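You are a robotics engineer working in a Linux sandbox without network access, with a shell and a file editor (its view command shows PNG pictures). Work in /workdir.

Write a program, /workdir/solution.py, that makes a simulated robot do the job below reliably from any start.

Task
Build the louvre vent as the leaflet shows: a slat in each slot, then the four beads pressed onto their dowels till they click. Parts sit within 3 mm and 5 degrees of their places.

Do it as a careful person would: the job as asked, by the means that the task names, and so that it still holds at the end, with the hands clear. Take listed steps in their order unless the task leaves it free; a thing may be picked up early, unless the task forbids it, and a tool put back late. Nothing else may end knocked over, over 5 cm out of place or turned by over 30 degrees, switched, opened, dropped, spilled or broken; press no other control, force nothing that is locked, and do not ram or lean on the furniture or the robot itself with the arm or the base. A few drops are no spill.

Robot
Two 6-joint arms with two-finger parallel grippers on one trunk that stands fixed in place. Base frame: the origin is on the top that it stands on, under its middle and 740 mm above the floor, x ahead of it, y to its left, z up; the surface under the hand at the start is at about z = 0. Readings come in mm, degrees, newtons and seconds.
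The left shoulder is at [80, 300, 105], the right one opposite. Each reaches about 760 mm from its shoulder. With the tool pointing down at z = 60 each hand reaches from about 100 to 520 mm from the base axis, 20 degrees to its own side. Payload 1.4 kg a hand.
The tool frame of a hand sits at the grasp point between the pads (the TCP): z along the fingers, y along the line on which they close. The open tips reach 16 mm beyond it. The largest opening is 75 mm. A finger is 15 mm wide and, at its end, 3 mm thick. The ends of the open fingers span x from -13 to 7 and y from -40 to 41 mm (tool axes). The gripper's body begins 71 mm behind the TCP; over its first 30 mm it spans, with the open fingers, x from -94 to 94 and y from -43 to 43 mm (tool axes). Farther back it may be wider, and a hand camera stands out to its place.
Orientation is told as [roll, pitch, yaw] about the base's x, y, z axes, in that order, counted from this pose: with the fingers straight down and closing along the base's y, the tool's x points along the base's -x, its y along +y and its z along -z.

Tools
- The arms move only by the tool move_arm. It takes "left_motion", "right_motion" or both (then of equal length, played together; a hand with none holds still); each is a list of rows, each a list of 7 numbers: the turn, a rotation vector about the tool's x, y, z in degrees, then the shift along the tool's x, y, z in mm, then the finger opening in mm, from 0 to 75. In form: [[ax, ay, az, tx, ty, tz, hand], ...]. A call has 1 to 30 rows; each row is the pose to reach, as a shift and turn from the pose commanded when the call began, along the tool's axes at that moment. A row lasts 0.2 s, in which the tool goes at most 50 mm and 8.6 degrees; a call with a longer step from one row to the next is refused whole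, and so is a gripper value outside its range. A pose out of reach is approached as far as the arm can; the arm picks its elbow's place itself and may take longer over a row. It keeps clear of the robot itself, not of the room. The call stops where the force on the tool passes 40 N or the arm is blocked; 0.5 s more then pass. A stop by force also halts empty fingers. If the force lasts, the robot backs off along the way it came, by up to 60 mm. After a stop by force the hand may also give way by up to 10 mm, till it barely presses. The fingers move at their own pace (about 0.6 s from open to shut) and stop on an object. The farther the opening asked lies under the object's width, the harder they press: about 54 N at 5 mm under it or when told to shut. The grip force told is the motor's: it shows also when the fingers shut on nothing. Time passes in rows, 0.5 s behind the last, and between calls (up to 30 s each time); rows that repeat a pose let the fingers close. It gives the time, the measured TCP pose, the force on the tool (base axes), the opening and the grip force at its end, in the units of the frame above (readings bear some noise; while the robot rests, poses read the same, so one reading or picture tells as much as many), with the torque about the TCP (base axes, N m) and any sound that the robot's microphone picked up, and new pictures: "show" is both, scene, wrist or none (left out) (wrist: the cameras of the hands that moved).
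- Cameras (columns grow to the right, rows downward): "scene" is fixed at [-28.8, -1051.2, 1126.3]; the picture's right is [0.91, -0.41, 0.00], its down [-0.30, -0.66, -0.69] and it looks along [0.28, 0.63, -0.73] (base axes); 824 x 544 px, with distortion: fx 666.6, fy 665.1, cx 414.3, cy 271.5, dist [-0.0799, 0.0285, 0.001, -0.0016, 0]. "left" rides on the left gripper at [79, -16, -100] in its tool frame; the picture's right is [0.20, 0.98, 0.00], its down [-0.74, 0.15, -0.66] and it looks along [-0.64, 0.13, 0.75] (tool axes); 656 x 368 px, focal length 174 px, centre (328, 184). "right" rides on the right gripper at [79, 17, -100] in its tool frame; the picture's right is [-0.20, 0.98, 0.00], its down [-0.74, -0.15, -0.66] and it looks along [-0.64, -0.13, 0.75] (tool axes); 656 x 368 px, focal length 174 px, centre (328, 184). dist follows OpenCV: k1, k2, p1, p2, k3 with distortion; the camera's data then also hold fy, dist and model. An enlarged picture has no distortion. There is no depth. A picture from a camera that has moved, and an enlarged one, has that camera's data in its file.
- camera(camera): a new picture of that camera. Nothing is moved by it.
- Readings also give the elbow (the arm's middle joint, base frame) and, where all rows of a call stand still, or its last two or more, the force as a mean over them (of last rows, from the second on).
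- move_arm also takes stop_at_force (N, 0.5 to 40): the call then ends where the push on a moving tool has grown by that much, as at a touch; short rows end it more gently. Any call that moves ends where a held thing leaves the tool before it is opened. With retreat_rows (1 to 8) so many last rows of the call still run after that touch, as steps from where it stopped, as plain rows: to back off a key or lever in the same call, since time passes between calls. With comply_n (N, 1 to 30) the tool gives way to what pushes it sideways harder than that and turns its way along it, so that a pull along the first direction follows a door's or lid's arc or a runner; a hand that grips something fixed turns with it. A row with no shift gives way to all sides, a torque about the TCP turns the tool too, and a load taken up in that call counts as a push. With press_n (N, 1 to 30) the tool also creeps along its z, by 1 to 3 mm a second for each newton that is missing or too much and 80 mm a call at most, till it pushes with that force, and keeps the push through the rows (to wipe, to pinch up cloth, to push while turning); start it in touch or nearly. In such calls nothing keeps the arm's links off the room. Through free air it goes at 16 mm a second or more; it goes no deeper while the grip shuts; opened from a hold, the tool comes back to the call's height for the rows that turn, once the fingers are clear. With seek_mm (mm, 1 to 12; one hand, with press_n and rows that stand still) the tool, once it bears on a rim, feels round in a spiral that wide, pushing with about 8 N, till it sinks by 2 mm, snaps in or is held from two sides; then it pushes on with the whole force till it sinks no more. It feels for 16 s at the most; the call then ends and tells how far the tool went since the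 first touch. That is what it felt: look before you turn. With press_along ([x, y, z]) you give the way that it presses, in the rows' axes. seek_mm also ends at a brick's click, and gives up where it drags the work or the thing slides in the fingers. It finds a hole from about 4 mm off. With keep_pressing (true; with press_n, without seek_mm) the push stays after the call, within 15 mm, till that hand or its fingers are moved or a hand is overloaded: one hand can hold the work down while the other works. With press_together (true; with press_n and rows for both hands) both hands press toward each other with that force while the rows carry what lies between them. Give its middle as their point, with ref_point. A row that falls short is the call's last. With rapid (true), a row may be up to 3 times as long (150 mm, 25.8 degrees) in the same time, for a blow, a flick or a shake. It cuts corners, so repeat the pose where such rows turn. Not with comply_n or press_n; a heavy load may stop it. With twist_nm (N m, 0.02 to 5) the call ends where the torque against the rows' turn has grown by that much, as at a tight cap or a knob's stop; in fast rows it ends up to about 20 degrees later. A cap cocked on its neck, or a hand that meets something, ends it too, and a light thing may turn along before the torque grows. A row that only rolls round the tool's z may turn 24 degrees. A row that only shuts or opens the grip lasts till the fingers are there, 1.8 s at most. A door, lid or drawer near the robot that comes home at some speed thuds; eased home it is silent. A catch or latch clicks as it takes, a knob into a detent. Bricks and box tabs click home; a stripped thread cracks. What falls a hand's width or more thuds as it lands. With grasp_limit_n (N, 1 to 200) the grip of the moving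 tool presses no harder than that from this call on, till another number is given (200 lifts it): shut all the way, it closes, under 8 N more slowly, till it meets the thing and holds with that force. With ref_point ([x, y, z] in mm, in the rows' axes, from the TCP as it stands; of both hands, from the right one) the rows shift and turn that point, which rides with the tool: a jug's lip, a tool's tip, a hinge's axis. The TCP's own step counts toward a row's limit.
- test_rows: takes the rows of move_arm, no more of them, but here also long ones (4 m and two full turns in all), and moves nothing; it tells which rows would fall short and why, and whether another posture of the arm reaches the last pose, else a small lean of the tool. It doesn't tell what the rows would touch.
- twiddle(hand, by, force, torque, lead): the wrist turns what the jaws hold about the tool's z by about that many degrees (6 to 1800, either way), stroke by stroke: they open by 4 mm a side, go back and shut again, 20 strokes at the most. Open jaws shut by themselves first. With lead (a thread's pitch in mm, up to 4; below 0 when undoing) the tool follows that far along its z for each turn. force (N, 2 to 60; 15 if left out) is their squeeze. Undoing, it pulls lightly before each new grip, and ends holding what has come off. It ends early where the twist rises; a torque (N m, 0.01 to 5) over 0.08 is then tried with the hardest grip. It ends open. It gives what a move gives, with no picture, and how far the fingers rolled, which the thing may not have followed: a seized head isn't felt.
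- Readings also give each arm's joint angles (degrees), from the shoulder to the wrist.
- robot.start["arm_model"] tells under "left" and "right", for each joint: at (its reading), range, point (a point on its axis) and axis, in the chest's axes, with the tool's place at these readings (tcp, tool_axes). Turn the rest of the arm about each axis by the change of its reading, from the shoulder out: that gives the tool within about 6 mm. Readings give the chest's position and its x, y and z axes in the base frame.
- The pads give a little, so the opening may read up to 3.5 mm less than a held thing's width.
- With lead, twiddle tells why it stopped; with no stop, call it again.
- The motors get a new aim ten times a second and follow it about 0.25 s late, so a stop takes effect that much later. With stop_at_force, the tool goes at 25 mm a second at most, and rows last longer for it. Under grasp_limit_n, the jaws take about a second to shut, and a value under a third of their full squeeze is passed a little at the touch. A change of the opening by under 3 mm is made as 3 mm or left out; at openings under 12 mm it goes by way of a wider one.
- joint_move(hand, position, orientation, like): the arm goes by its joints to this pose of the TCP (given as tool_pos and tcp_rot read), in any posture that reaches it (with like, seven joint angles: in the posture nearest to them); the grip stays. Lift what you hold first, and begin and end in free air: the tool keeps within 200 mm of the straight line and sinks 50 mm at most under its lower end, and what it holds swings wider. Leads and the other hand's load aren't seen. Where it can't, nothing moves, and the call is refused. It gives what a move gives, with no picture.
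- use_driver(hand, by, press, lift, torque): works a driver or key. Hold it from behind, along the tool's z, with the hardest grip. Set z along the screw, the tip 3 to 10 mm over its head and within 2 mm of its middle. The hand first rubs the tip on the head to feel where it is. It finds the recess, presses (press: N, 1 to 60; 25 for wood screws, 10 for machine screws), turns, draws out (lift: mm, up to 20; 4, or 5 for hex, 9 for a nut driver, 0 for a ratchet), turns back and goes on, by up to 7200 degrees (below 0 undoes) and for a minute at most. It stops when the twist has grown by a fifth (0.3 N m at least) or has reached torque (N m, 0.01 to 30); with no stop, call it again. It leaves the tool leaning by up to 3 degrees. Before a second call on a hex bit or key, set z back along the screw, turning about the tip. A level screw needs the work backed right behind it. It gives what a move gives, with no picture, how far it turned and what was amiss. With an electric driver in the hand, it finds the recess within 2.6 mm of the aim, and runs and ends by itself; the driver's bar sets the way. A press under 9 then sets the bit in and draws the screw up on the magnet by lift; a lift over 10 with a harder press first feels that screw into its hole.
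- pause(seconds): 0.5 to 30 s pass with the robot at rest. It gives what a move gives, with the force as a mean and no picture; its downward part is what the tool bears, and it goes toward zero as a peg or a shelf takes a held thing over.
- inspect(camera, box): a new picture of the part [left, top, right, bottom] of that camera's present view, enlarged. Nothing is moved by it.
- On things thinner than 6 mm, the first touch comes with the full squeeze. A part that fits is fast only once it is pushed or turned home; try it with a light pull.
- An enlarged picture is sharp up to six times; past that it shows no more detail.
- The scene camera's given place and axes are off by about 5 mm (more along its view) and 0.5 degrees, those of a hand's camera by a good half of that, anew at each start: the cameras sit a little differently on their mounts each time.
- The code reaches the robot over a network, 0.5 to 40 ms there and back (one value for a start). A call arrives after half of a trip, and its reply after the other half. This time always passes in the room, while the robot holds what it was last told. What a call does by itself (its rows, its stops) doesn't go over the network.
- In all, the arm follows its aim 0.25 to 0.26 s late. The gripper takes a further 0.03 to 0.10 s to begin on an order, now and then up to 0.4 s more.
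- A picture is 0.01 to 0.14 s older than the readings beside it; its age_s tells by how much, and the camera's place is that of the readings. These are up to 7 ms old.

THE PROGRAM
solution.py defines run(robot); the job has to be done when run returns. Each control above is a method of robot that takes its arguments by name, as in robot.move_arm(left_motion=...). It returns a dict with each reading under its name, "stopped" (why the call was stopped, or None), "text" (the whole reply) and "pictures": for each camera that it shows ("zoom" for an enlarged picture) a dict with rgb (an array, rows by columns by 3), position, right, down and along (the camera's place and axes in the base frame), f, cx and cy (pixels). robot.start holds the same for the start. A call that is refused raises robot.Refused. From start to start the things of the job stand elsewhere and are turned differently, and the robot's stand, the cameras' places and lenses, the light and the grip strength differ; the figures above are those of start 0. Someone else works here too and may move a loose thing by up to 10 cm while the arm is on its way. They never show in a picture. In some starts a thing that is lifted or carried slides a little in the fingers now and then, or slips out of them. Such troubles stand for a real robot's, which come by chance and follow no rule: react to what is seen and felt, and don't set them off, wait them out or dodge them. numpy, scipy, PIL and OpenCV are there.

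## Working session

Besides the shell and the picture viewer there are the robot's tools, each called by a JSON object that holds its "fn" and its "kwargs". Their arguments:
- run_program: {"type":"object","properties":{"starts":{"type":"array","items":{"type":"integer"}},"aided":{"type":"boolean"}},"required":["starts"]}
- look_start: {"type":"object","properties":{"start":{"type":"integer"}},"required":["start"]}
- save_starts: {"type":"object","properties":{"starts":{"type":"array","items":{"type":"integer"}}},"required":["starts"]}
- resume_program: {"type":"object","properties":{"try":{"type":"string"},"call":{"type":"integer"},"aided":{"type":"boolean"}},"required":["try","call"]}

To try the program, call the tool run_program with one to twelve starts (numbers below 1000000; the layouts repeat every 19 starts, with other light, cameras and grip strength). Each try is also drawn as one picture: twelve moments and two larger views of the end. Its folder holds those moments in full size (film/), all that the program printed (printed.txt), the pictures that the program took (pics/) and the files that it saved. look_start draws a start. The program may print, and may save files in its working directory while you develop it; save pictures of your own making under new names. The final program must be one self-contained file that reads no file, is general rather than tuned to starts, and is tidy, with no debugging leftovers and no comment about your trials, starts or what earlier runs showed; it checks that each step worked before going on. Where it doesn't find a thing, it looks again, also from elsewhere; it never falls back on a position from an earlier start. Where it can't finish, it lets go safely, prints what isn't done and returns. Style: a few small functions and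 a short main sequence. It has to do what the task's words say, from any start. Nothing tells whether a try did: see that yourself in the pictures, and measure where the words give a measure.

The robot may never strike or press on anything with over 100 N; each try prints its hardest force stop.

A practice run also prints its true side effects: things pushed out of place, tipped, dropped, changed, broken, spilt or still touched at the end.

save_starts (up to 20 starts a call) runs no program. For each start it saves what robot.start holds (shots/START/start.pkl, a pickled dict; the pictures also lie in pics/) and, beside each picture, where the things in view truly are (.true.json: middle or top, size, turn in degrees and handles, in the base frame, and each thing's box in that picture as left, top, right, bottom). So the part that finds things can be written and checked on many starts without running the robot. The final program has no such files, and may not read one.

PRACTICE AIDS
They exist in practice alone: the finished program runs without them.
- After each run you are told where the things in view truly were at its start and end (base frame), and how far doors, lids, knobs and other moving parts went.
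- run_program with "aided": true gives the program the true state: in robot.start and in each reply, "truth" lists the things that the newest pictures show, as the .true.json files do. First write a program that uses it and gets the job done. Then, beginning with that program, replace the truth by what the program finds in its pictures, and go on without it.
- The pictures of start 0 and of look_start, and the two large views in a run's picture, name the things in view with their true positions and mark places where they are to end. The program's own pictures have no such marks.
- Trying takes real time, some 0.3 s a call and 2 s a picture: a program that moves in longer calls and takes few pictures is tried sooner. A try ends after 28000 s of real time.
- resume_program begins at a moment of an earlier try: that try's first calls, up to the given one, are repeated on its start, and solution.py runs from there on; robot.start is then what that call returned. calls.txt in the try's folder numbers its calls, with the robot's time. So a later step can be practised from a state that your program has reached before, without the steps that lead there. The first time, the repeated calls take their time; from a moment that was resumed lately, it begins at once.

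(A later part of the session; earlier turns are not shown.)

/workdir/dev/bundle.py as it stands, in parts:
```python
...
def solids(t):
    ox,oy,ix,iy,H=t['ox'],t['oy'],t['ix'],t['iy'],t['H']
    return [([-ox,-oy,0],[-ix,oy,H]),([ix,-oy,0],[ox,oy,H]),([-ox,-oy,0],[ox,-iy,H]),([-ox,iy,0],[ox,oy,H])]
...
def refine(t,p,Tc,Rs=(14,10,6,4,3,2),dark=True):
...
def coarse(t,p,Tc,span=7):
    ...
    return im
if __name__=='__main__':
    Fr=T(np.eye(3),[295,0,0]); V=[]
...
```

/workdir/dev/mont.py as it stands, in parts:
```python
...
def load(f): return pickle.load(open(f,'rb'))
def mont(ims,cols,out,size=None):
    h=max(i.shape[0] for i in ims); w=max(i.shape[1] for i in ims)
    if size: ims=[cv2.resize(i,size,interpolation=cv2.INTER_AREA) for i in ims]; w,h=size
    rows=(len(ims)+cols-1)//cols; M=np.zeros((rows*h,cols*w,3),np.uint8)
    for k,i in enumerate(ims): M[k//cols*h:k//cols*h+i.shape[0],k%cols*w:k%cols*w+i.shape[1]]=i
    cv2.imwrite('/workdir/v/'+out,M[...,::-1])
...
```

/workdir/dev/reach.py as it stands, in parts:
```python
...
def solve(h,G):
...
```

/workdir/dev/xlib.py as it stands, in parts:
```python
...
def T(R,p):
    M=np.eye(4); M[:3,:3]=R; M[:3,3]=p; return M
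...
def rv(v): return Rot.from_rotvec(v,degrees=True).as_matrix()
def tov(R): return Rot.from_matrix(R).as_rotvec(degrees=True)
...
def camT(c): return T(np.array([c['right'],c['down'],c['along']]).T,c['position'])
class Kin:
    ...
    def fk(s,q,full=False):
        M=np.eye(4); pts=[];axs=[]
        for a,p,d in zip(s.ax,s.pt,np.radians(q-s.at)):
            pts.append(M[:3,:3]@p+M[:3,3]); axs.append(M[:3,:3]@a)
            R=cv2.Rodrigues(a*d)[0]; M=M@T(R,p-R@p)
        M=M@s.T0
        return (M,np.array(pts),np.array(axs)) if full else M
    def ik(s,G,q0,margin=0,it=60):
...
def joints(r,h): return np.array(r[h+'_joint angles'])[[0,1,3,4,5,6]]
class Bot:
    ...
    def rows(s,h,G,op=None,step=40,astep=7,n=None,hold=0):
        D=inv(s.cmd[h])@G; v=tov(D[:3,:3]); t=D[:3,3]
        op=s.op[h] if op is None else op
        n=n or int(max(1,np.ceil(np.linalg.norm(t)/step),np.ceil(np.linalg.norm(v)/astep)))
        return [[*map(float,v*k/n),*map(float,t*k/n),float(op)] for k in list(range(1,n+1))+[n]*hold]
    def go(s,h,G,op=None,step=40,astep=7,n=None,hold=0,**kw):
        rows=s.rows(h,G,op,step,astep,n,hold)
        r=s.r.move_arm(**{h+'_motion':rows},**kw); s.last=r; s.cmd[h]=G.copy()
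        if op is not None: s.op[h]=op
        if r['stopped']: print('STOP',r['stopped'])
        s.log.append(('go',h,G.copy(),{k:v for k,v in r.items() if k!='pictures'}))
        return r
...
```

View /workdir/v/a.png

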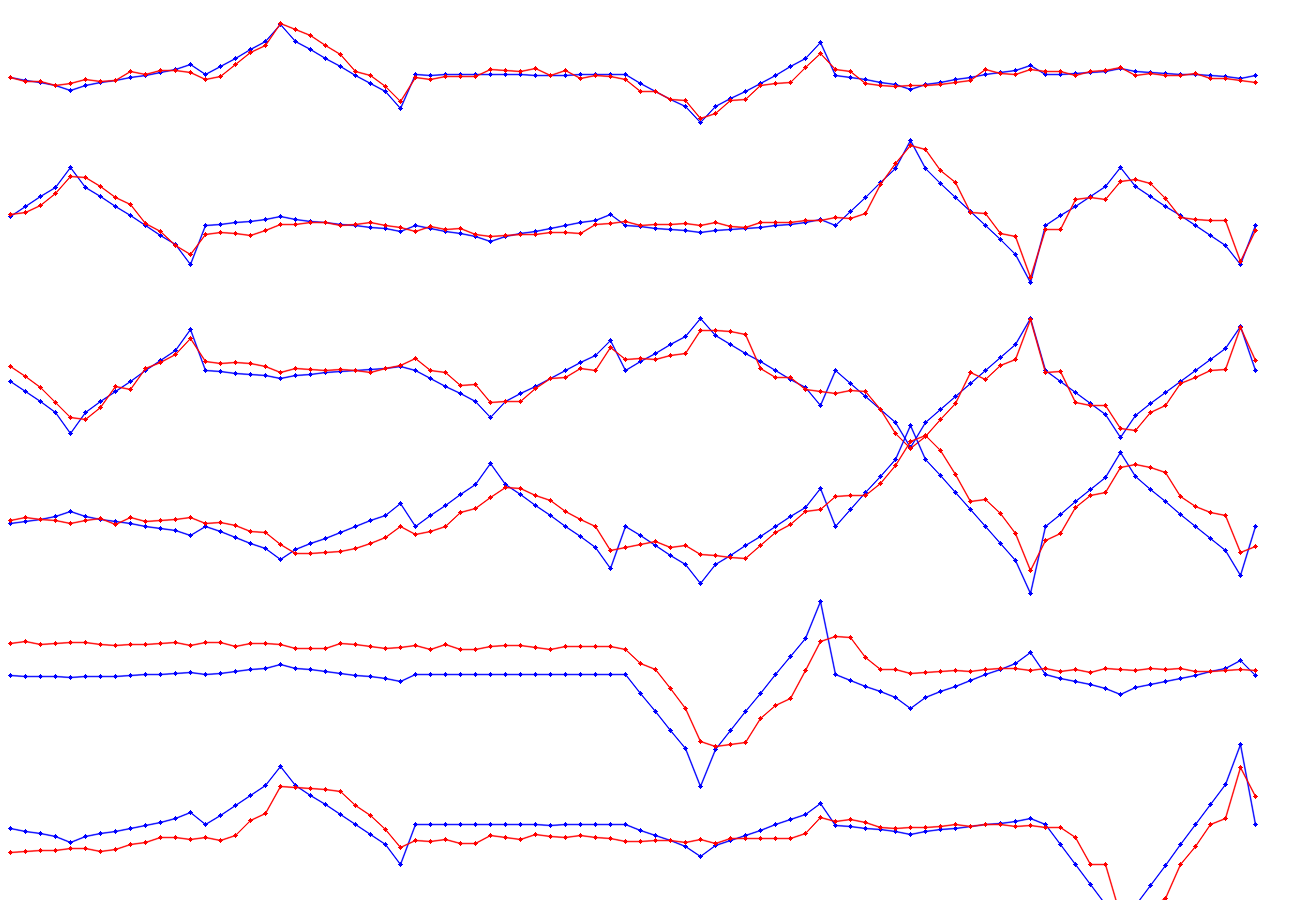

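```bash
cd /workdir/dev; cat > vis.py <<'E'
import cv2, numpy as np
from scipy.spatial import ConvexHull
EX, EY, EZ = np.eye(3)
def rot(v): return cv2.Rodrigues(np.radians(np.asarray(v, float)))[0]
def turn_of(R): return np.degrees(cv2.Rodrigues(R[:3, :3])[0].ravel())
def pose(at=(0, 0, 0), turn=(0, 0, 0)):
    M = np.eye(4); M[:3, :3], M[:3, 3] = rot(turn), at; return M
inv = np.linalg.inv
def apply(M, X): return np.asarray(X, float) @ M[:3, :3].T + M[:3, 3]
def unit(v): return v / np.linalg.norm(v, axis=-1, keepdims=True)
def twist(M): return np.r_[turn_of(M), M[:3, 3]]
def box(lo, hi): return np.array([[x, y, z] for x in (lo[0], hi[0]) for y in (lo[1], hi[1]) for z in (lo[2], hi[2])], float)
def solid(X): return np.unique(ConvexHull(X).equations.round(5), axis=0)
def placed(M, solids): return [s @ inv(M) for s in solids]

# cue: weights of brightness and redness, and whether the sign counts
BRIGHTER, REDDER, TOP, DARKER, ANY = (1, 0, 1), (0, 2.5, 1), (1, 1, 1), (-1, 0, 1), (1, 1.5, 0)
class Shape:
    def __init__(s): s.rows = np.zeros((0, 20)); s.solids = []; s.tags=[]
    def edge(s, a, b, out, face, cue, back=None, n=None, tag=''):
        a, b = np.array(a, float), np.array(b, float); L = np.linalg.norm(b - a)
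        n = n or int(np.ceil(L / 3)); m = min(.2, .8 / L)
        t = m + (1 - 2 * m) * (np.arange(n) + .5) / n
        rest = np.r_[(b - a) / L, out, face, -np.array(face) if back is None else back, cue, .03 if back is None else 0, L / n]
        s.rows = np.r_[s.rows, np.c_[a + np.outer(t, b - a), np.tile(rest, (n, 1))]]; s.tags+=[tag]*n
    def prism(s, section, half, cue, ns=None):
        P = np.c_[np.zeros(len(section)), section]; Q = np.roll(P, -1, 0); N = unit(np.cross(Q - P, EX))
        for i, (p, q) in enumerate(zip(P, Q)):
            s.edge(p - half * EX, p + half * EX, N[i] + N[i - 1], N[i], cue, N[i - 1], n=ns,tag='long%d'%i)
            for e in (-EX, EX): s.edge(p + half * e, q + half * e, N[i] + e, N[i], cue, e, n=ns and 4,tag='end')
        s.solids.append(solid(np.r_[P - half * EX, P + half * EX]))
def project(pic, Y): return Y[..., :2] / np.maximum(Y[..., 2:], 1) * pic['f'] + (pic['cx'], pic['cy'])
def hidden(Y, solids):
    out = np.zeros(len(Y), bool)
    for s in solids:
        d0 = s[:, 3] + .3; rate = Y @ s[:, :3].T; rate[abs(rate) < 1e-9] = 1e-9; t = -d0 / rate
        out |= np.where(rate < 0, t, 0).max(1) < np.where(rate > 0, t, 1).min(1).clip(max=1)
    return out
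def visible(pic, shape, M, solids):
    r = shape.rows; Y = apply(M, r[:, :3]); v = unit(Y) @ M[:3, :3]; u = project(pic, Y); h, w = pic['tone'].shape[:2]
    ok = ((r[:, 9:12] * v).sum(1) * (r[:, 12:15] * v).sum(1) < -r[:, 18]) & (Y[:, 2] > 20) & (abs(u - (w / 2, h / 2)) < (w / 2 - 3, h / 2 - 3)).all(1)
    ok[ok] = ~hidden(Y[ok], placed(M, shape.solids) + solids)
    r, Y, u = r[ok], Y[ok], u[ok]
    along = (project(pic, Y + .1 * r[:, 3:6] @ M[:3, :3].T) - u) * 10
    n = unit(along[:, ::-1] * (-1, 1) + 1e-9); n *= np.sign(((project(pic, Y + .1 * r[:, 6:9] @ M[:3, :3].T) - u) * n).sum(1))[:, None]
    return r[:, :3], u, n, r[:, 15:18], np.minimum(np.linalg.norm(along, axis=1) * r[:, 19] / 4, 1.5), np.nonzero(ok)[0]
def sample(img, u):
    return cv2.remap(img, (u - .5).astype('f4'), None, cv2.INTER_LINEAR, borderMode=cv2.BORDER_REPLICATE)
def response(step, cue):
    return np.where(cue[..., 2] > 0, (step * cue[..., :2]).sum(-1), np.linalg.norm(step * cue[..., :2], axis=-1))
def find_edges(pic, u, n, cue, reach):
    s = np.arange(-reach - 1.5, reach + 1.6, .5)
    line = u[:, None] + n[:, None] * s[:, None]
    tone = sum(sample(pic['tone'], line + k * (n[:, ::-1] * (-1, 1))[:, None]) for k in (-1, 0, 1)) / 3
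    g = response(tone[:, :-4] - tone[:, 4:], cue[:, None]); a, b, c = g[:, :-2], g[:, 1:-1], g[:, 2:]; s = s[3:-3]
    power = np.where((b >= a) & (b > c), np.minimum(b / (tone[:, 3:-3, 0] + 20), .35), 0)
    i = np.arange(len(u)), (power * np.exp(-.5 * (s / reach) ** 2)).argmax(1)
    return s[i[1]] + .25 * (a - c)[i] / np.minimum((a - 2 * b + c)[i], -1e-6), power[i]
def prep(p):
    f = p['rgb'].astype('f4'); p['tone'] = np.dstack([f.mean(2), f[..., 0] - f[..., 1]]); return p
def fit(pics, shape, M, pivot, sigma, solids=(), reaches=(8, 5, 3, 2, 1.5), full=False):
    x = np.zeros(6); rel = inv(pivot) @ M; prior = np.diag(1 / np.square(sigma))
    for reach in reaches:
        parts, total = [], 0
        for pic in pics:
            X, u, n, cue, w, idx = visible(pic, shape, M, list(solids)); total += w.sum()
            if len(X):
                off, power = find_edges(pic, u, n, cue, reach * max(1, pic['f'] / pics[0]['f']) ** .5)
                parts.append(np.c_[X, (u + n * off[:, None] - (pic['cx'], pic['cy'])) / pic['f'], n * pic['f'], w * (power > .05), idx])
        if not parts: return M, 0, None
        D = np.concatenate(parts); X, q, n, w = D[:, :3], D[:, 3:5], D[:, 5:7], D[:, 7]
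        for k in range(5):
            Y = apply(M, X); m = Y[:, :2] / Y[:, 2:]; r = ((m - q) * n).sum(1)
            g = np.c_[n, -(n * m).sum(1)] / Y[:, 2:] @ pivot[:3, :3]
            J = np.c_[np.radians(np.cross(apply(inv(pivot), Y) - x[3:], g)), g]
            wr = w / (1 + (r / (reach / (2 + k))) ** 2) ** 2 / max(1, reach / 2) ** 2
            H = J.T @ (J * wr[:, None]) + prior
            x -= np.linalg.solve(H, J.T @ (wr * r) + prior @ x)
            M = pivot @ pose(x[3:], x[:3]) @ rel
    score = (w * (abs(r) < .8)).sum() / total
    return (M, score, inv(H), D, r) if full else (M, score, inv(H))
def draw(pic, items, solids=(), k=1):
    im = cv2.resize(pic['rgb'], None, fx=k, fy=k, interpolation=cv2.INTER_CUBIC)
    for (shape, M), col in zip(items, [(255,0,255),(0,255,255),(255,255,0),(0,0,255)]*5):
        for u in visible(pic, shape, M, list(solids))[1]: cv2.circle(im, (int(u[0] * k*16-8), int(u[1] * k*16-8)), 12, col, -1, cv2.LINE_AA, 4)
    return im
E
cat > bundle3.py <<'E'
import xlib; from mont import *; from vis import *
import scipy.sparse as sp, sys
TH=dict(ox=96.85,oy=199,ix=66,iy=167.6,H=40.3,sx=74.2,y0=-149,pitch=34.5,m2=5,w=4.05,ang=34.5,zb=5,dlx=77.9,dly=121.6,dsx=55.9,dsy=179.9,r=3,
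  bl=164.5,bw=12,bh=12,bs=9,bt=8,hl=121.6,hr=3.3,sl=88.5,hs=55.9)
def frame(t):
    S=Shape(); X,Y,Z=np.eye(3); H=t['H']; ox,oy,ix,iy,sx=t['ox'],t['oy'],t['ix'],t['iy'],t['sx']; ta=np.tan(np.radians(t['ang'])); ys=t['y0']+t['pitch']*np.arange(9)
    for s in(-1,1):
        S.edge([s*ox,-oy,H],[s*ox,oy,H],s*X,Z,TOP,n=100,tag='ox')
        for k in(-1,1): S.edge([k*ox,s*oy,H],[k*38,s*oy,H],s*Y,Z,TOP,n=15,tag='oy')
        S.edge([-ix,s*iy,H],[ix,s*iy,H],-s*Y,Z,TOP,n=35,tag='iy')
        S.edge([s*ox,-oy,0],[s*ox,oy,0],-Z,s*X,REDDER,n=60,tag='bot'); S.edge([s*ix,-iy,0],[s*ix,iy,0],-Z,-s*X,REDDER,n=60,tag='bot'); S.edge([-ix,s*iy,0],[ix,s*iy,0],-Z,-s*Y,REDDER,n=25,tag='bot')
        for a,b in zip(np.r_[-iy,ys+t['m2']],np.r_[ys-7,iy]): S.edge([s*ix,a,H],[s*ix,b,H],-s*X,Z,TOP,n=6,tag='ix')
        for y in ys:
            S.edge([s*sx,y-4,H],[s*sx,y+t['m2'],H],-s*X,Z,BRIGHTER,n=3,tag='sx'); S.edge([s*ix,y+t['m2'],H],[s*sx,y+t['m2'],H],-Y,Z,BRIGHTER,n=3,tag='m2')
            for k in(-1,1): S.edge([s*ix,y+k*t['w']+6*ta,H-6],[s*ix,y+k*t['w']+31*ta,H-31],-k*Y,-s*X,BRIGHTER,n=8,tag='wall%d'%k)
            yb=y+(H-t['zb'])*ta; S.edge([s*ix,yb-3,t['zb']],[s*ix,yb+3,t['zb']],Z,-s*X,BRIGHTER,n=2,tag='zb')
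        for k in(-1,1):
            for c in([s*t['dlx'],k*t['dly'],H],[k*t['dsx'],s*t['dsy'],H]):
                for a in range(0,360,20):
                    u=rot([0,0,a])@X; S.edge(c+u*t['r']+Z,c+u*t['r']+Z*6.5,u,rot([0,0,10])@u,DARKER,rot([0,0,-10])@u,n=3,tag='dowel')
    S.solids=[solid(box(*b)) for b in [([-ox,-oy,0],[-ix,oy,H]),([ix,-oy,0],[ox,oy,H]),([-ox,-oy,0],[ox,-iy,H]),([-ox,iy,0],[ox,oy,H])]]
    return S
def bead(t,long):
    S=Shape(); w,h,s,b=t['bw'],t['bh'],t['bs'],t['bt']; L,hp=(t['bl'],t['hl']) if long else (t['sl'],t['hs'])
    S.prism([[-w,0],[w,0],[w,s],[b,h],[-b,h],[-w,s]],L,REDDER,ns=60)
    for k in(-1,1):
        S.edge([-L,k*w,s],[L,k*w,s],-EZ,k*EY,BRIGHTER,n=40,tag='crease')
        for a in range(0,360,30):
            u=rot([0,0,a])@EX; c=np.array([k*hp,0,h])+u*t['hr']; v=np.cross(EZ,u)*.8; S.edge(c-v,c+v,-u,EZ,BRIGHTER,n=1,tag='hole')
    return S
def shapes(t): return [frame(t),bead(t,1),bead(t,1),bead(t,0)]
if __name__=='__main__':
  t=dict(TH); _,V=load('V2.pkl'); V=[[[prep(p) for p in ps],inv(Tc)] for ps,Tc in V]
  for n in ('0',):
    ps=[prep(load(f'../runs/006_start2/{a}{n}.pkl')[0]) for a in('g','gz')]
    import bundle; T0=inv(pose([300,0,0]))@xlib.camT(ps[0]); V.append([ps,inv(bundle.refine(bundle.TH,ps[0],bundle.coarse(bundle.TH,ps[0],T0))[0])])
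  for run,c in(('004_start2',[301.5,13.3,0]),):
    ps=[prep(load(f'../runs/{run}/{a}.pkl')[0]) for a in('frame','f00','f01','f10','f11','f20','f21','f30','f31')]
    M=inv(xlib.camT(ps[0]))@pose(c); M,s,_=fit(ps[:1],frame(t),M,M,[1,1,1,9,9,9],reaches=(12,8,5,3,2)); print(s); V.append([ps,M])
  O=[pose()]; S=shapes(t)
  for k,(c,yaw) in enumerate((([431,-56,0],-90),([478,-14,0],-88),([515,-343,0],151))):
    best=[]
    for dx in range(-16,9,4):
      for dy in (-4,0,4):
        v=V[7] if k<2 else V[8]; M=v[1]@pose(np.array(c)-[295-dx,dy,0],[0,0,yaw]); M,s,_=fit(v[0][:1],S[k+1],M,M,[.01,.01,2,9,9,.01],placed(v[1],S[0].solids)); best.append((s,len(best),inv(v[1])@M))
    s,_,M=max(best); O.append(M); print(s,twist(M))
  keys=[k for k in t if k not in('bl',)]; nk=len(keys)
  for it,R in enumerate((3,2.5,2,1.5,1.5)):
    S=shapes(t); dS=[]
    for k in keys:
        tt=dict(t); tt[k]+=.01; dS.append([(a.rows[:,:3]-b.rows[:,:3])/.01 for a,b in zip(shapes(tt),S)])
    Js=[];rs=[];ws=[];tg=[]; N=nk+6*len(V)+3*3+3
    for j,(ps,M) in enumerate(V):
        sol=[x for s,o in zip(S,O) for x in placed(M@o,s.solids)]
        for p in ps:
            for k,(s,o) in enumerate(zip(S,O)):
                X,u,n,cue,w,idx=visible(p,s,M@o,sol)
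                if len(X)==0: continue
                ok=cv2.erode(p['rgb'].max(2),np.ones((5,5)))[u[:,1].astype(int),u[:,0].astype(int)]>=0
                off,pw=find_edges(p,u,n,cue,R*(1.5 if p is not ps[0] else 1)); Y=apply(M@o,X); m=Y[:,:2]/Y[:,2:]; g=np.c_[n,-(n*m).sum(1)]*p['f']/Y[:,2:]
                J=np.zeros((len(X),N)); go=g@(M@o)[:3,:3]
                for a in range(nk): J[:,a]=(dS[a][k][idx]*go).sum(1)
                J[:,nk+6*j:nk+6*j+6]=np.c_[np.radians(np.cross(Y,g)),g]
                if k: J[:,nk+6*len(V)+3*(k-1):][:,:3]=np.c_[np.radians(np.cross(X,go))[:,2],go[:,:2]]
                J[:,-3:-1]=n; J[:,-1]=cue[:,0]
                Js.append(J); rs.append(off); ws.append(w*(pw>.06)); tg+=[('b' if k else '')+s.tags[i] for i in idx]
    J=np.concatenate(Js);r=np.concatenate(rs);w=np.concatenate(ws); x=np.zeros(N)
    for k in range(8):
        e=r-J@x; wr=w/(1+(e/.6)**2)**2; H=J.T@(J*wr[:,None])+np.eye(N)*1e-2; x=np.linalg.solve(H,J.T@(wr*r))
    for a,k in enumerate(keys): t[k]+=x[a]
    for j in range(len(V)): d=x[nk+6*j:][:6]; V[j][1]=pose(d[3:],d[:3])@V[j][1]
    for k in(1,2,3): d=x[nk+6*len(V)+3*(k-1):][:3]; O[k]=O[k]@pose([d[1],d[2],0],[0,0,d[0]])
  print({k:round(float(v),2) for k,v in t.items()},'pix',x[-3:].round(2)); print('sd',dict(zip(keys,(np.sqrt(np.diag(inv(H)))[:nk]*.5).round(2).tolist())))
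  tg=np.array(tg); print([(g,int((tg==g).sum()),float(np.median(e[(tg==g)&(w>0)]).round(2)),float(np.median(abs(e[(tg==g)&(w>0)])).round(2))) for g in sorted(set(tg.tolist()))])
  print([twist(o).round(1) for o in O])
  pickle.dump((t,[v[1] for v in V],O),open('V3.pkl','wb'))
E
time python3 bundle3.py
```

```text
0.9508790355360976
0.4258651730146573 [ -0.    -0.   -89.32 147.82 -59.52   0.  ]
0.3173919390511242 [ -0.    -0.   -87.89 196.22 -16.39   0.  ]
0.7694295536683606 [  -0.      0.    150.73  232.33 -348.27    0.  ]
{'ox': 95.01, 'oy': 194.84, 'ix': 64.97, 'iy': 165.02, 'H': 39.94, 'sx': 72.99, 'y0': -147.58, 'pitch': 33.99, 'm2': 5.43, 'w': 4.14, 'ang': 34.98, 'zb': 4.91, 'dlx': 76.5, 'dly': 119.91, 'dsx': 55.0, 'dsy': 176.93, 'r': 3.06, 'bl': 164.5, 'bw': 12.04, 'bh': 12.02, 'bs': 8.39, 'bt': 8.54, 'hl': 119.98, 'hr': 3.32, 'sl': 88.45, 'hs': 55.19} pix [0.14 0.07 0.2 ]
sd {'ox': 0.02, 'oy': 0.03, 'ix': 0.01, 'iy': 0.02, 'H': 0.02, 'sx': 0.01, 'y0': 0.03, 'pitch': 0.01, 'm2': 0.02, 'w': 0.01, 'ang': 0.04, 'zb': 0.03, 'dlx': 0.02, 'dly': 0.03, 'dsx': 0.02, 'dsy': 0.04, 'r': 0.01, 'bw': 0.01, 'bh': 0.03, 'bs': 0.02, 'bt': 0.05, 'hl': 0.03, 'hr': 0.02, 'sl': 0.2, 'hs': 0.23}
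[('bcrease', 1968, 0.02, 0.09), ('bend', 957, -0.08, 0.17), ('bhole', 966, 0.02, 0.2), ('blong0', 2147, -0.18, 0.26), ('blong1', 83, 0.13, 0.14), ('blong2', 987, 0.05, 0.11), ('blong3', 1379, 0.02, 0.1), ('blong5', 153, 0.21, 0.23), ('bot', 2177, 0.04, 0.17), ('dowel', 763, -0.01, 0.12), ('ix', 2273, -0.04, 0.09), ('iy', 1144, 0.07, 0.12), ('m2', 1017, 0.04, 0.13), ('ox', 2917, 0.0, 0.09), ('oy', 775, -0.0, 0.14), ('sx', 996, -0.01, 0.11), ('wall-1', 1663, -0.01, 0.12), ('wall1', 1678, 0.0, 0.1), ('zb', 419, -0.02, 0.15)]
[array([0., 0., 0., 0., 0., 0.]), array([ -0. ,  -0. , -89.6, 145.7, -55.7,   0. ]), array([ -0. ,  -0. , -88.3, 193.1, -14. ,   0. ]), array([  -0. ,    0. ,  150.5,  229.6, -343.3,    0. ])]
real	0m7.896s
user	0m8.586s
sys	0m0.296s
```

```bash
cd /workdir/dev; cat > errm.py <<'E'
from xlib import *; from mont import *
from scipy.optimize import least_squares
t,Ms,O=load('V3.pkl'); st=load('../runs/006_start2/start.pkl'); K=Kin(st,'right')
D=[]
for k in range(11):
    p,r,_=load(f'../runs/006_start2/w{k}.pkl'); M=pose(r,'right'); q=K.ik(M,joints(r,'right'))[0]; He=inv(M)@camT(p)
    D.append((q,M,He,inv(Ms[k])))
print(np.mean([d[2] for d in D],0).round(4))
He=D[0][2]
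def tw(M): return np.r_[tov(M[:3,:3]),M[:3,3]]
def X(x): return T(rv(x[:3]),x[3:6])
def grav(q):
    M,p,a=K.fk(q,True); ms=[((p[1]+p[2])/2,1.2),((p[2]+p[3])/2,1.),(p[4],.5),(M[:3,3]-M[:3,2]*110-M[:3,0]*43,.9)]
    return np.array([sum(m*np.cross(c-p[j],[0,0,-9.81e-3])@a[j] for i,(c,m) in enumerate(ms) if i+1>=j or i==3) for j in range(6)])
for name,mask in dict(offs=[1]*6+[0]*6+[1]*3+[1]*3+[0]*6,offs_sag=[1]*6+[0,1,1,1,1,0]+[1]*6+[0]*6,base=[0]*12+[1]*6+[1]*6,all=[1]*24).items():
    mask=np.array(mask); sg=np.r_[[2]*6,[1]*6,[3]*3,1,1,.1,[2]*3,[5]*3]
    def f(x,show=False):
        x=x*mask; F=T(rv([0,0,x[17]]),[285.3+x[15],x[16],0]); E=T(np.eye(3),x[12:15]); out=[]
        for q,M,He,C in D:
            e=tw(inv(X(x[18:])@K.fk(q+x[:6]+x[6:12]*grav(q))@E)@F@C@inv(He)); out.append(e)
        out=np.array(out)
        return out if show else np.r_[(out/[.2,.2,.2,.7,.7,.7]).ravel(),x/sg]
    r=least_squares(f,np.zeros(24)); print(name,r.x*mask); print('  rms',np.sqrt((f(r.x,True)**2).mean(0)))
    if name=='all': print(f(r.x,True))
print(np.array([grav(d[0]) for d in D])[:4])
E
python3 errm.py
```

```text
[[  -0.2    -0.74   -0.64   78.86]
 [   0.98   -0.15   -0.13   16.24]
 [  -0.     -0.66    0.75 -100.49]
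 [   0.      0.      0.      1.  ]]
offs [-0.06  0.94  0.19  1.8   1.39 -1.12 -0.    0.   -0.    0.   -0.    0.    2.07  3.67 -3.81 -6.41 -3.92 -0.18  0.    0.    0.    0.    0.    0.  ]
  rms [0.21 0.38 0.2  0.59 1.13 1.22]
offs_sag [-0.16  1.37 -3.15  1.96  1.39 -1.25  0.   -0.05  0.59  0.1  -0.29 -0.    1.99  4.03 -2.87 -5.54 -3.62 -0.15  0.    0.    0.    0.    0.    0.  ]
  rms [0.2  0.37 0.2  0.75 0.92 0.94]
base [  0.    -0.     0.    -0.     0.    -0.    -0.    -0.     0.     0.     0.     0.     4.25   1.63   0.27  -0.07   0.44  -0.02  -2.92   0.95   0.71   1.83
 -10.89  -0.28]
  rms [0.68 0.59 0.34 1.91 1.63 2.34]
all [-1.57  1.11  0.43  2.    0.52 -0.77 -0.    0.01  0.04  0.16  1.02  0.01  2.18  2.95 -2.09 -0.16 -0.03 -0.   -0.1  -1.39  1.89  4.07  0.69 -2.88]
  rms [0.12 0.19 0.09 0.3  0.4  0.28]
[[-0.11  0.   -0.11  0.46  0.61  0.42]
 [-0.03  0.07 -0.09  0.14  0.02  0.42]
 [-0.18 -0.01 -0.05 -0.26  0.28 -0.29]
 [-0.1   0.06  0.01 -0.59 -0.31 -0.29]
 [-0.16  0.14  0.18 -0.04 -0.13 -0.03]
 [ 0.18  0.23  0.   -0.23  0.17 -0.48]
 [-0.09  0.25 -0.06 -0.28 -0.06  0.16]
 [ 0.11  0.02  0.16  0.2  -0.92  0.03]
 [-0.04 -0.21 -0.02  0.12 -0.22  0.23]
 [-0.17  0.09 -0.01  0.31  0.47 -0.08]
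 [ 0.03  0.45 -0.03  0.29  0.24 -0.21]]
[[ 0.    6.24  4.87  0.18  0.01  0.  ]
 [ 0.    5.34  4.85  0.4   0.27 -0.01]
 [ 0.    6.57  5.12  0.69  0.23 -0.01]
 [ 0.    8.02  5.51  1.03  0.09 -0.01]]
```

```bash
cd /workdir/dev; cat > fing.py <<'E'
import xlib; from mont import *; from vis import *
TH=dict(xf=7,xf2=7,zt=16,t0=2.3,t1=5.5,z1=-6,t2=23,z2=-48,xb=-4,xb2=-40,i0=0,i1=0,ib=0)
def fingers(t,op):
    S=Shape()
    for s in(-1,1):
        P=lambda x,y,z:np.array([x,s*(op/2+y),z])
        xf=lambda z:t['xf']+(t['xf2']-t['xf'])*(16-z)/60
        n=s*EY
        S.edge(P(xf(14),t['t0'],14),P(xf(-4),t['t1'],-4),n,EX,DARKER,n=10,tag='o1')
        S.edge(P(xf(-12),t['z1']+14,-12),P(xf(-44),t['t2'],-44),n,EX,DARKER,n=14,tag='o2')
        S.edge(P(xf(14),t['i0'],14),P(xf(-44),t['i1'],-44),EX-n,EX,DARKER,-n,n=20,tag='if')
        S.edge(P(t['xb'],t['i0'],14),P(t['xb2'],t['ib'],-20),-EX-n,-n,DARKER,unit(np.array([-1.,0,1])),n=20,tag='ib')
        S.edge(P(7,.5,16),P(7,1.7,16),EZ,EX,DARKER,n=2,tag='tip')
    return S
if __name__=='__main__':
  t=dict(TH); V=[]
  for op in (75,50,25,6,0):
    p,r,_=load(f'../runs/005_start2/fing{op}.pkl'); V.append((prep(p),r['right_opening']))
  M=inv(inv(xlib.pose(r,'right'))@xlib.camT(p)); M=M@pose([-2.2,-3,2.1])
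  ims=[]
  for p,op in V[:4]:
    M1,s,_=fit([p],fingers(t,op),M,M,[.2,.2,.2,3,3,3],reaches=(10,6,4,2)); print(s,twist(inv(M1)@M))
    p['rgb']=(255*(p['rgb']/255.)**.6).astype('u1'); ims.append(draw(p,[(fingers(t,op),M1)],k=2)[40:540,250:1050])
  mont(ims,2,'a.png')
E
python3 fing.py
```

```text
0.40266921671942035 [-0.01 -0.01  0.01  1.68  0.63  1.46]
0.3805848583871828 [-0.03 -0.01  0.01  1.64  0.63  1.38]
0.33758976362867116 [ 0.01 -0.01 -0.    2.05  0.84  1.05]
0.3699232442491322 [ 0.   -0.01  0.01  2.12  0.87  1.22]
```

View /workdir/v/a.png

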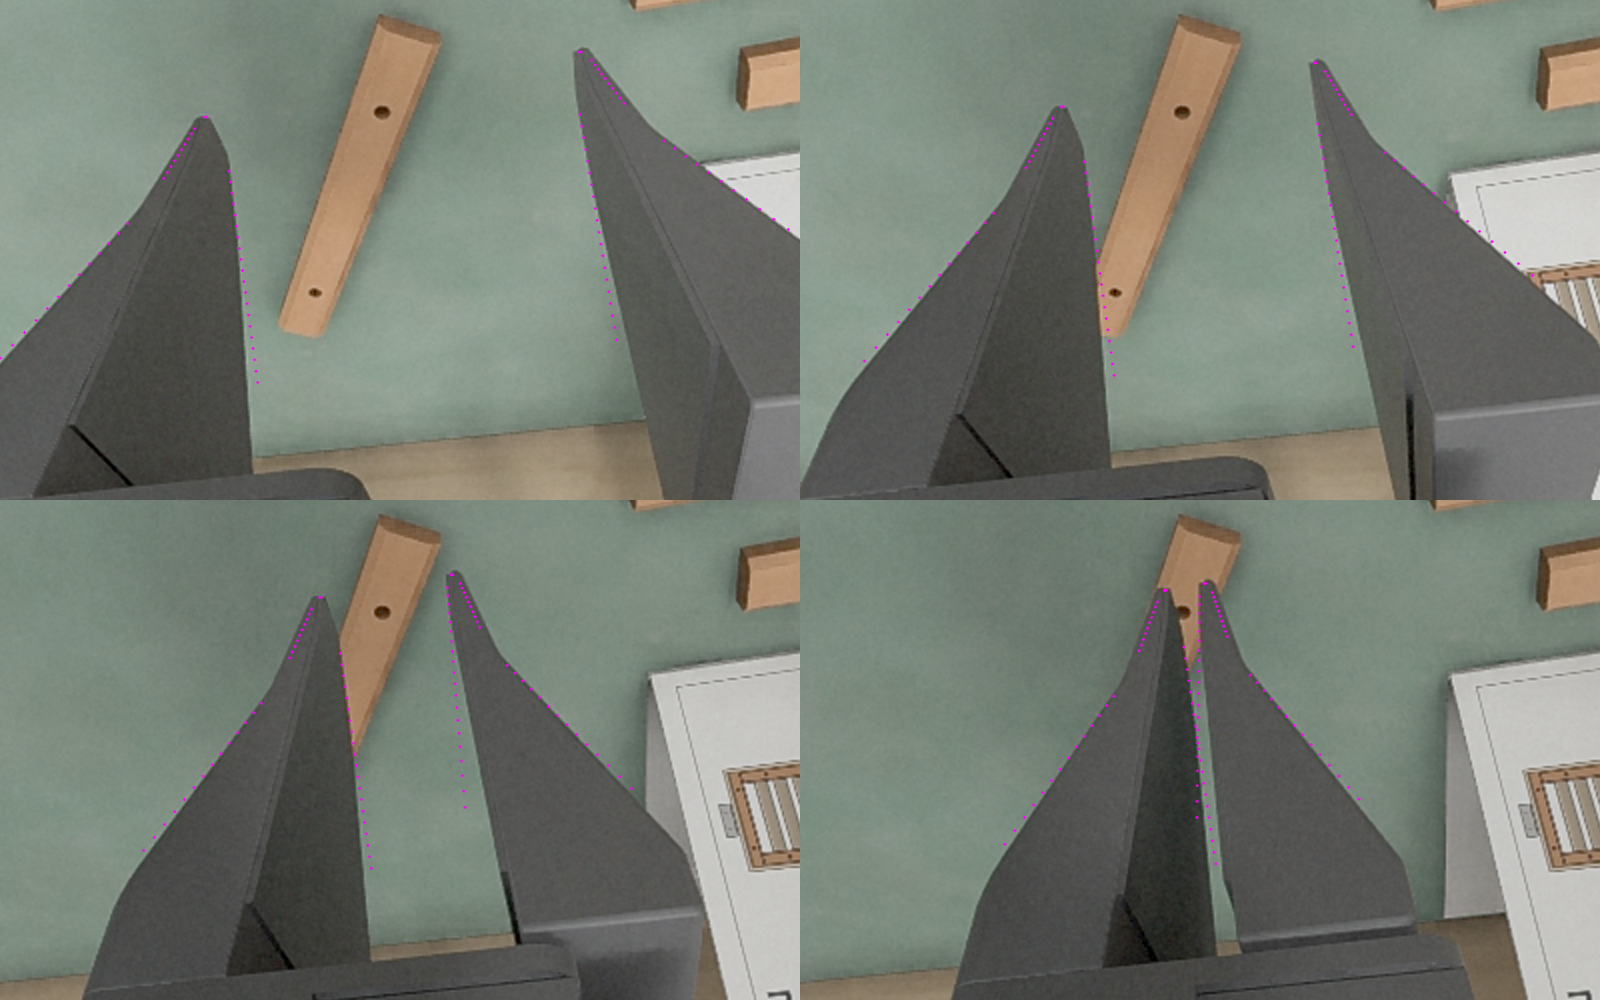

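```bash
cd /workdir; ls; ls dev runs; cat dev/vis.py
```

```text
dev
dump.py
pics
runs
shots
solution.py
start0
v
dev:
V.pkl
V2.pkl
V3.pkl
__pycache__
bundle.py
bundle2.py
bundle3.py
errm.py
fing.py
fric.py
mont.py
reach.py
vis.py
xlib.py

runs:
002_start2
003_start2
004_start2
004_start9
005_start2
006_start2
import cv2, numpy as np
from scipy.spatial import ConvexHull
EX, EY, EZ = np.eye(3)
def rot(v): return cv2.Rodrigues(np.radians(np.asarray(v, float)))[0]
def turn_of(R): return np.degrees(cv2.Rodrigues(R[:3, :3])[0].ravel())
def pose(at=(0, 0, 0), turn=(0, 0, 0)):
    M = np.eye(4); M[:3, :3], M[:3, 3] = rot(turn), at; return M
inv = np.linalg.inv
def apply(M, X): return np.asarray(X, float) @ M[:3, :3].T + M[:3, 3]
def unit(v): return v / np.linalg.norm(v, axis=-1, keepdims=True)
def twist(M): return np.r_[turn_of(M), M[:3, 3]]
def box(lo, hi): return np.array([[x, y, z] for x in (lo[0], hi[0]) for y in (lo[1], hi[1]) for z in (lo[2], hi[2])], float)
def solid(X): return np.unique(ConvexHull(X).equations.round(5), axis=0)
def placed(M, solids): return [s @ inv(M) for s in solids]

# cue: weights of brightness and redness, and whether the sign counts
BRIGHTER, REDDER, TOP, DARKER, ANY = (1, 0, 1), (0, 2.5, 1), (1, 1, 1), (-1, 0, 1), (1, 1.5, 0)
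class Shape:
    def __init__(s): s.rows = np.zeros((0, 20)); s.solids = []; s.tags=[]
    def edge(s, a, b, out, face, cue, back=None, n=None, tag=''):
        a, b = np.array(a, float), np.array(b, float); L = np.linalg.norm(b - a)
        n = n or int(np.ceil(L / 3)); m = min(.2, .8 / L)
        t = m + (1 - 2 * m) * (np.arange(n) + .5) / n
        rest = np.r_[(b - a) / L, out, face, -np.array(face) if back is None else back, cue, .03 if back is None else 0, L / n]
        s.rows = np.r_[s.rows, np.c_[a + np.outer(t, b - a), np.tile(rest, (n, 1))]]; s.tags+=[tag]*n
    def prism(s, section, half, cue, ns=None):
        P = np.c_[np.zeros(len(section)), section]; Q = np.roll(P, -1, 0); N = unit(np.cross(Q - P, EX))
        for i, (p, q) in enumerate(zip(P, Q)):
            s.edge(p - half * EX, p + half * EX, N[i] + N[i - 1], N[i], cue, N[i - 1], n=ns,tag='long%d'%i)
            for e in (-EX, EX): s.edge(p + half * e, q + half * e, N[i] + e, N[i], cue, e, n=ns and 4,tag='end')
        s.solids.append(solid(np.r_[P - half * EX, P + half * EX]))
def project(pic, Y): return Y[..., :2] / np.maximum(Y[..., 2:], 1) * pic['f'] + (pic['cx'], pic['cy'])
def hidden(Y, solids):
    out = np.zeros(len(Y), bool)
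    for s in solids:
        d0 = s[:, 3] + .3; rate = Y @ s[:, :3].T; rate[abs(rate) < 1e-9] = 1e-9; t = -d0 / rate
        out |= np.where(rate < 0, t, 0).max(1) < np.where(rate > 0, t, 1).min(1).clip(max=1)
    return out
def visible(pic, shape, M, solids):
    r = shape.rows; Y = apply(M, r[:, :3]); v = unit(Y) @ M[:3, :3]; u = project(pic, Y); h, w = pic['tone'].shape[:2]
    ok = ((r[:, 9:12] * v).sum(1) * (r[:, 12:15] * v).sum(1) < -r[:, 18]) & (Y[:, 2] > 20) & (abs(u - (w / 2, h / 2)) < (w / 2 - 3, h / 2 - 3)).all(1)
    ok[ok] = ~hidden(Y[ok], placed(M, shape.solids) + solids)
    r, Y, u = r[ok], Y[ok], u[ok]
    along = (project(pic, Y + .1 * r[:, 3:6] @ M[:3, :3].T) - u) * 10
    n = unit(along[:, ::-1] * (-1, 1) + 1e-9); n *= np.sign(((project(pic, Y + .1 * r[:, 6:9] @ M[:3, :3].T) - u) * n).sum(1))[:, None]
    return r[:, :3], u, n, r[:, 15:18], np.minimum(np.linalg.norm(along, axis=1) * r[:, 19] / 4, 1.5), np.nonzero(ok)[0]
def sample(img, u):
    return cv2.remap(img, (u - .5).astype('f4'), None, cv2.INTER_LINEAR, borderMode=cv2.BORDER_REPLICATE)
def response(step, cue):
    return np.where(cue[..., 2] > 0, (step * cue[..., :2]).sum(-1), np.linalg.norm(step * cue[..., :2], axis=-1))
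def find_edges(pic, u, n, cue, reach):
    s = np.arange(-reach - 1.5, reach + 1.6, .5)
    line = u[:, None] + n[:, None] * s[:, None]
    tone = sum(sample(pic['tone'], line + k * (n[:, ::-1] * (-1, 1))[:, None]) for k in (-1, 0, 1)) / 3
    g = response(tone[:, :-4] - tone[:, 4:], cue[:, None]); a, b, c = g[:, :-2], g[:, 1:-1], g[:, 2:]; s = s[3:-3]
    power = np.where((b >= a) & (b > c), np.minimum(b / (tone[:, 3:-3, 0] + 20), .35), 0)
    i = np.arange(len(u)), (power * np.exp(-.5 * (s / reach) ** 2)).argmax(1)
    return s[i[1]] + .25 * (a - c)[i] / np.minimum((a - 2 * b + c)[i], -1e-6), power[i]
def prep(p):
    f = p['rgb'].astype('f4'); p['tone'] = np.dstack([f.mean(2), f[..., 0] - f[..., 1]]); return p
def fit(pics, shape, M, pivot, sigma, solids=(), reaches=(8, 5, 3, 2, 1.5), full=False):
    x = np.zeros(6); rel = inv(pivot) @ M; prior = np.diag(1 / np.square(sigma))
    for reach in reaches:
        parts, total = [], 0
        for pic in pics:
            X, u, n, cue, w, idx = visible(pic, shape, M, list(solids)); total += w.sum()
            if len(X):
                off, power = find_edges(pic, u, n, cue, reach * max(1, pic['f'] / pics[0]['f']) ** .5)
                parts.append(np.c_[X, (u + n * off[:, None] - (pic['cx'], pic['cy'])) / pic['f'], n * pic['f'], w * (power > .05), idx])
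        if not parts: return M, 0, None
        D = np.concatenate(parts); X, q, n, w = D[:, :3], D[:, 3:5], D[:, 5:7], D[:, 7]
        for k in range(5):
            Y = apply(M, X); m = Y[:, :2] / Y[:, 2:]; r = ((m - q) * n).sum(1)
            g = np.c_[n, -(n * m).sum(1)] / Y[:, 2:] @ pivot[:3, :3]
            J = np.c_[np.radians(np.cross(apply(inv(pivot), Y) - x[3:], g)), g]
            wr = w / (1 + (r / (reach / (2 + k))) ** 2) ** 2 / max(1, reach / 2) ** 2
            H = J.T @ (J * wr[:, None]) + prior
            x -= np.linalg.solve(H, J.T @ (wr * r) + prior @ x)
            M = pivot @ pose(x[3:], x[:3]) @ rel
    score = (w * (abs(r) < .8)).sum() / total
    return (M, score, inv(H), D, r) if full else (M, score, inv(H))
def draw(pic, items, solids=(), k=1):
    im = cv2.resize(pic['rgb'], None, fx=k, fy=k, interpolation=cv2.INTER_CUBIC)
    for (shape, M), col in zip(items, [(255,0,255),(0,255,255),(255,255,0),(0,0,255)]*5):
        for u in visible(pic, shape, M, list(solids))[1]: cv2.circle(im, (int(u[0] * k*16-8), int(u[1] * k*16-8)), 12, col, -1, cv2.LINE_AA, 4)
    return im
```

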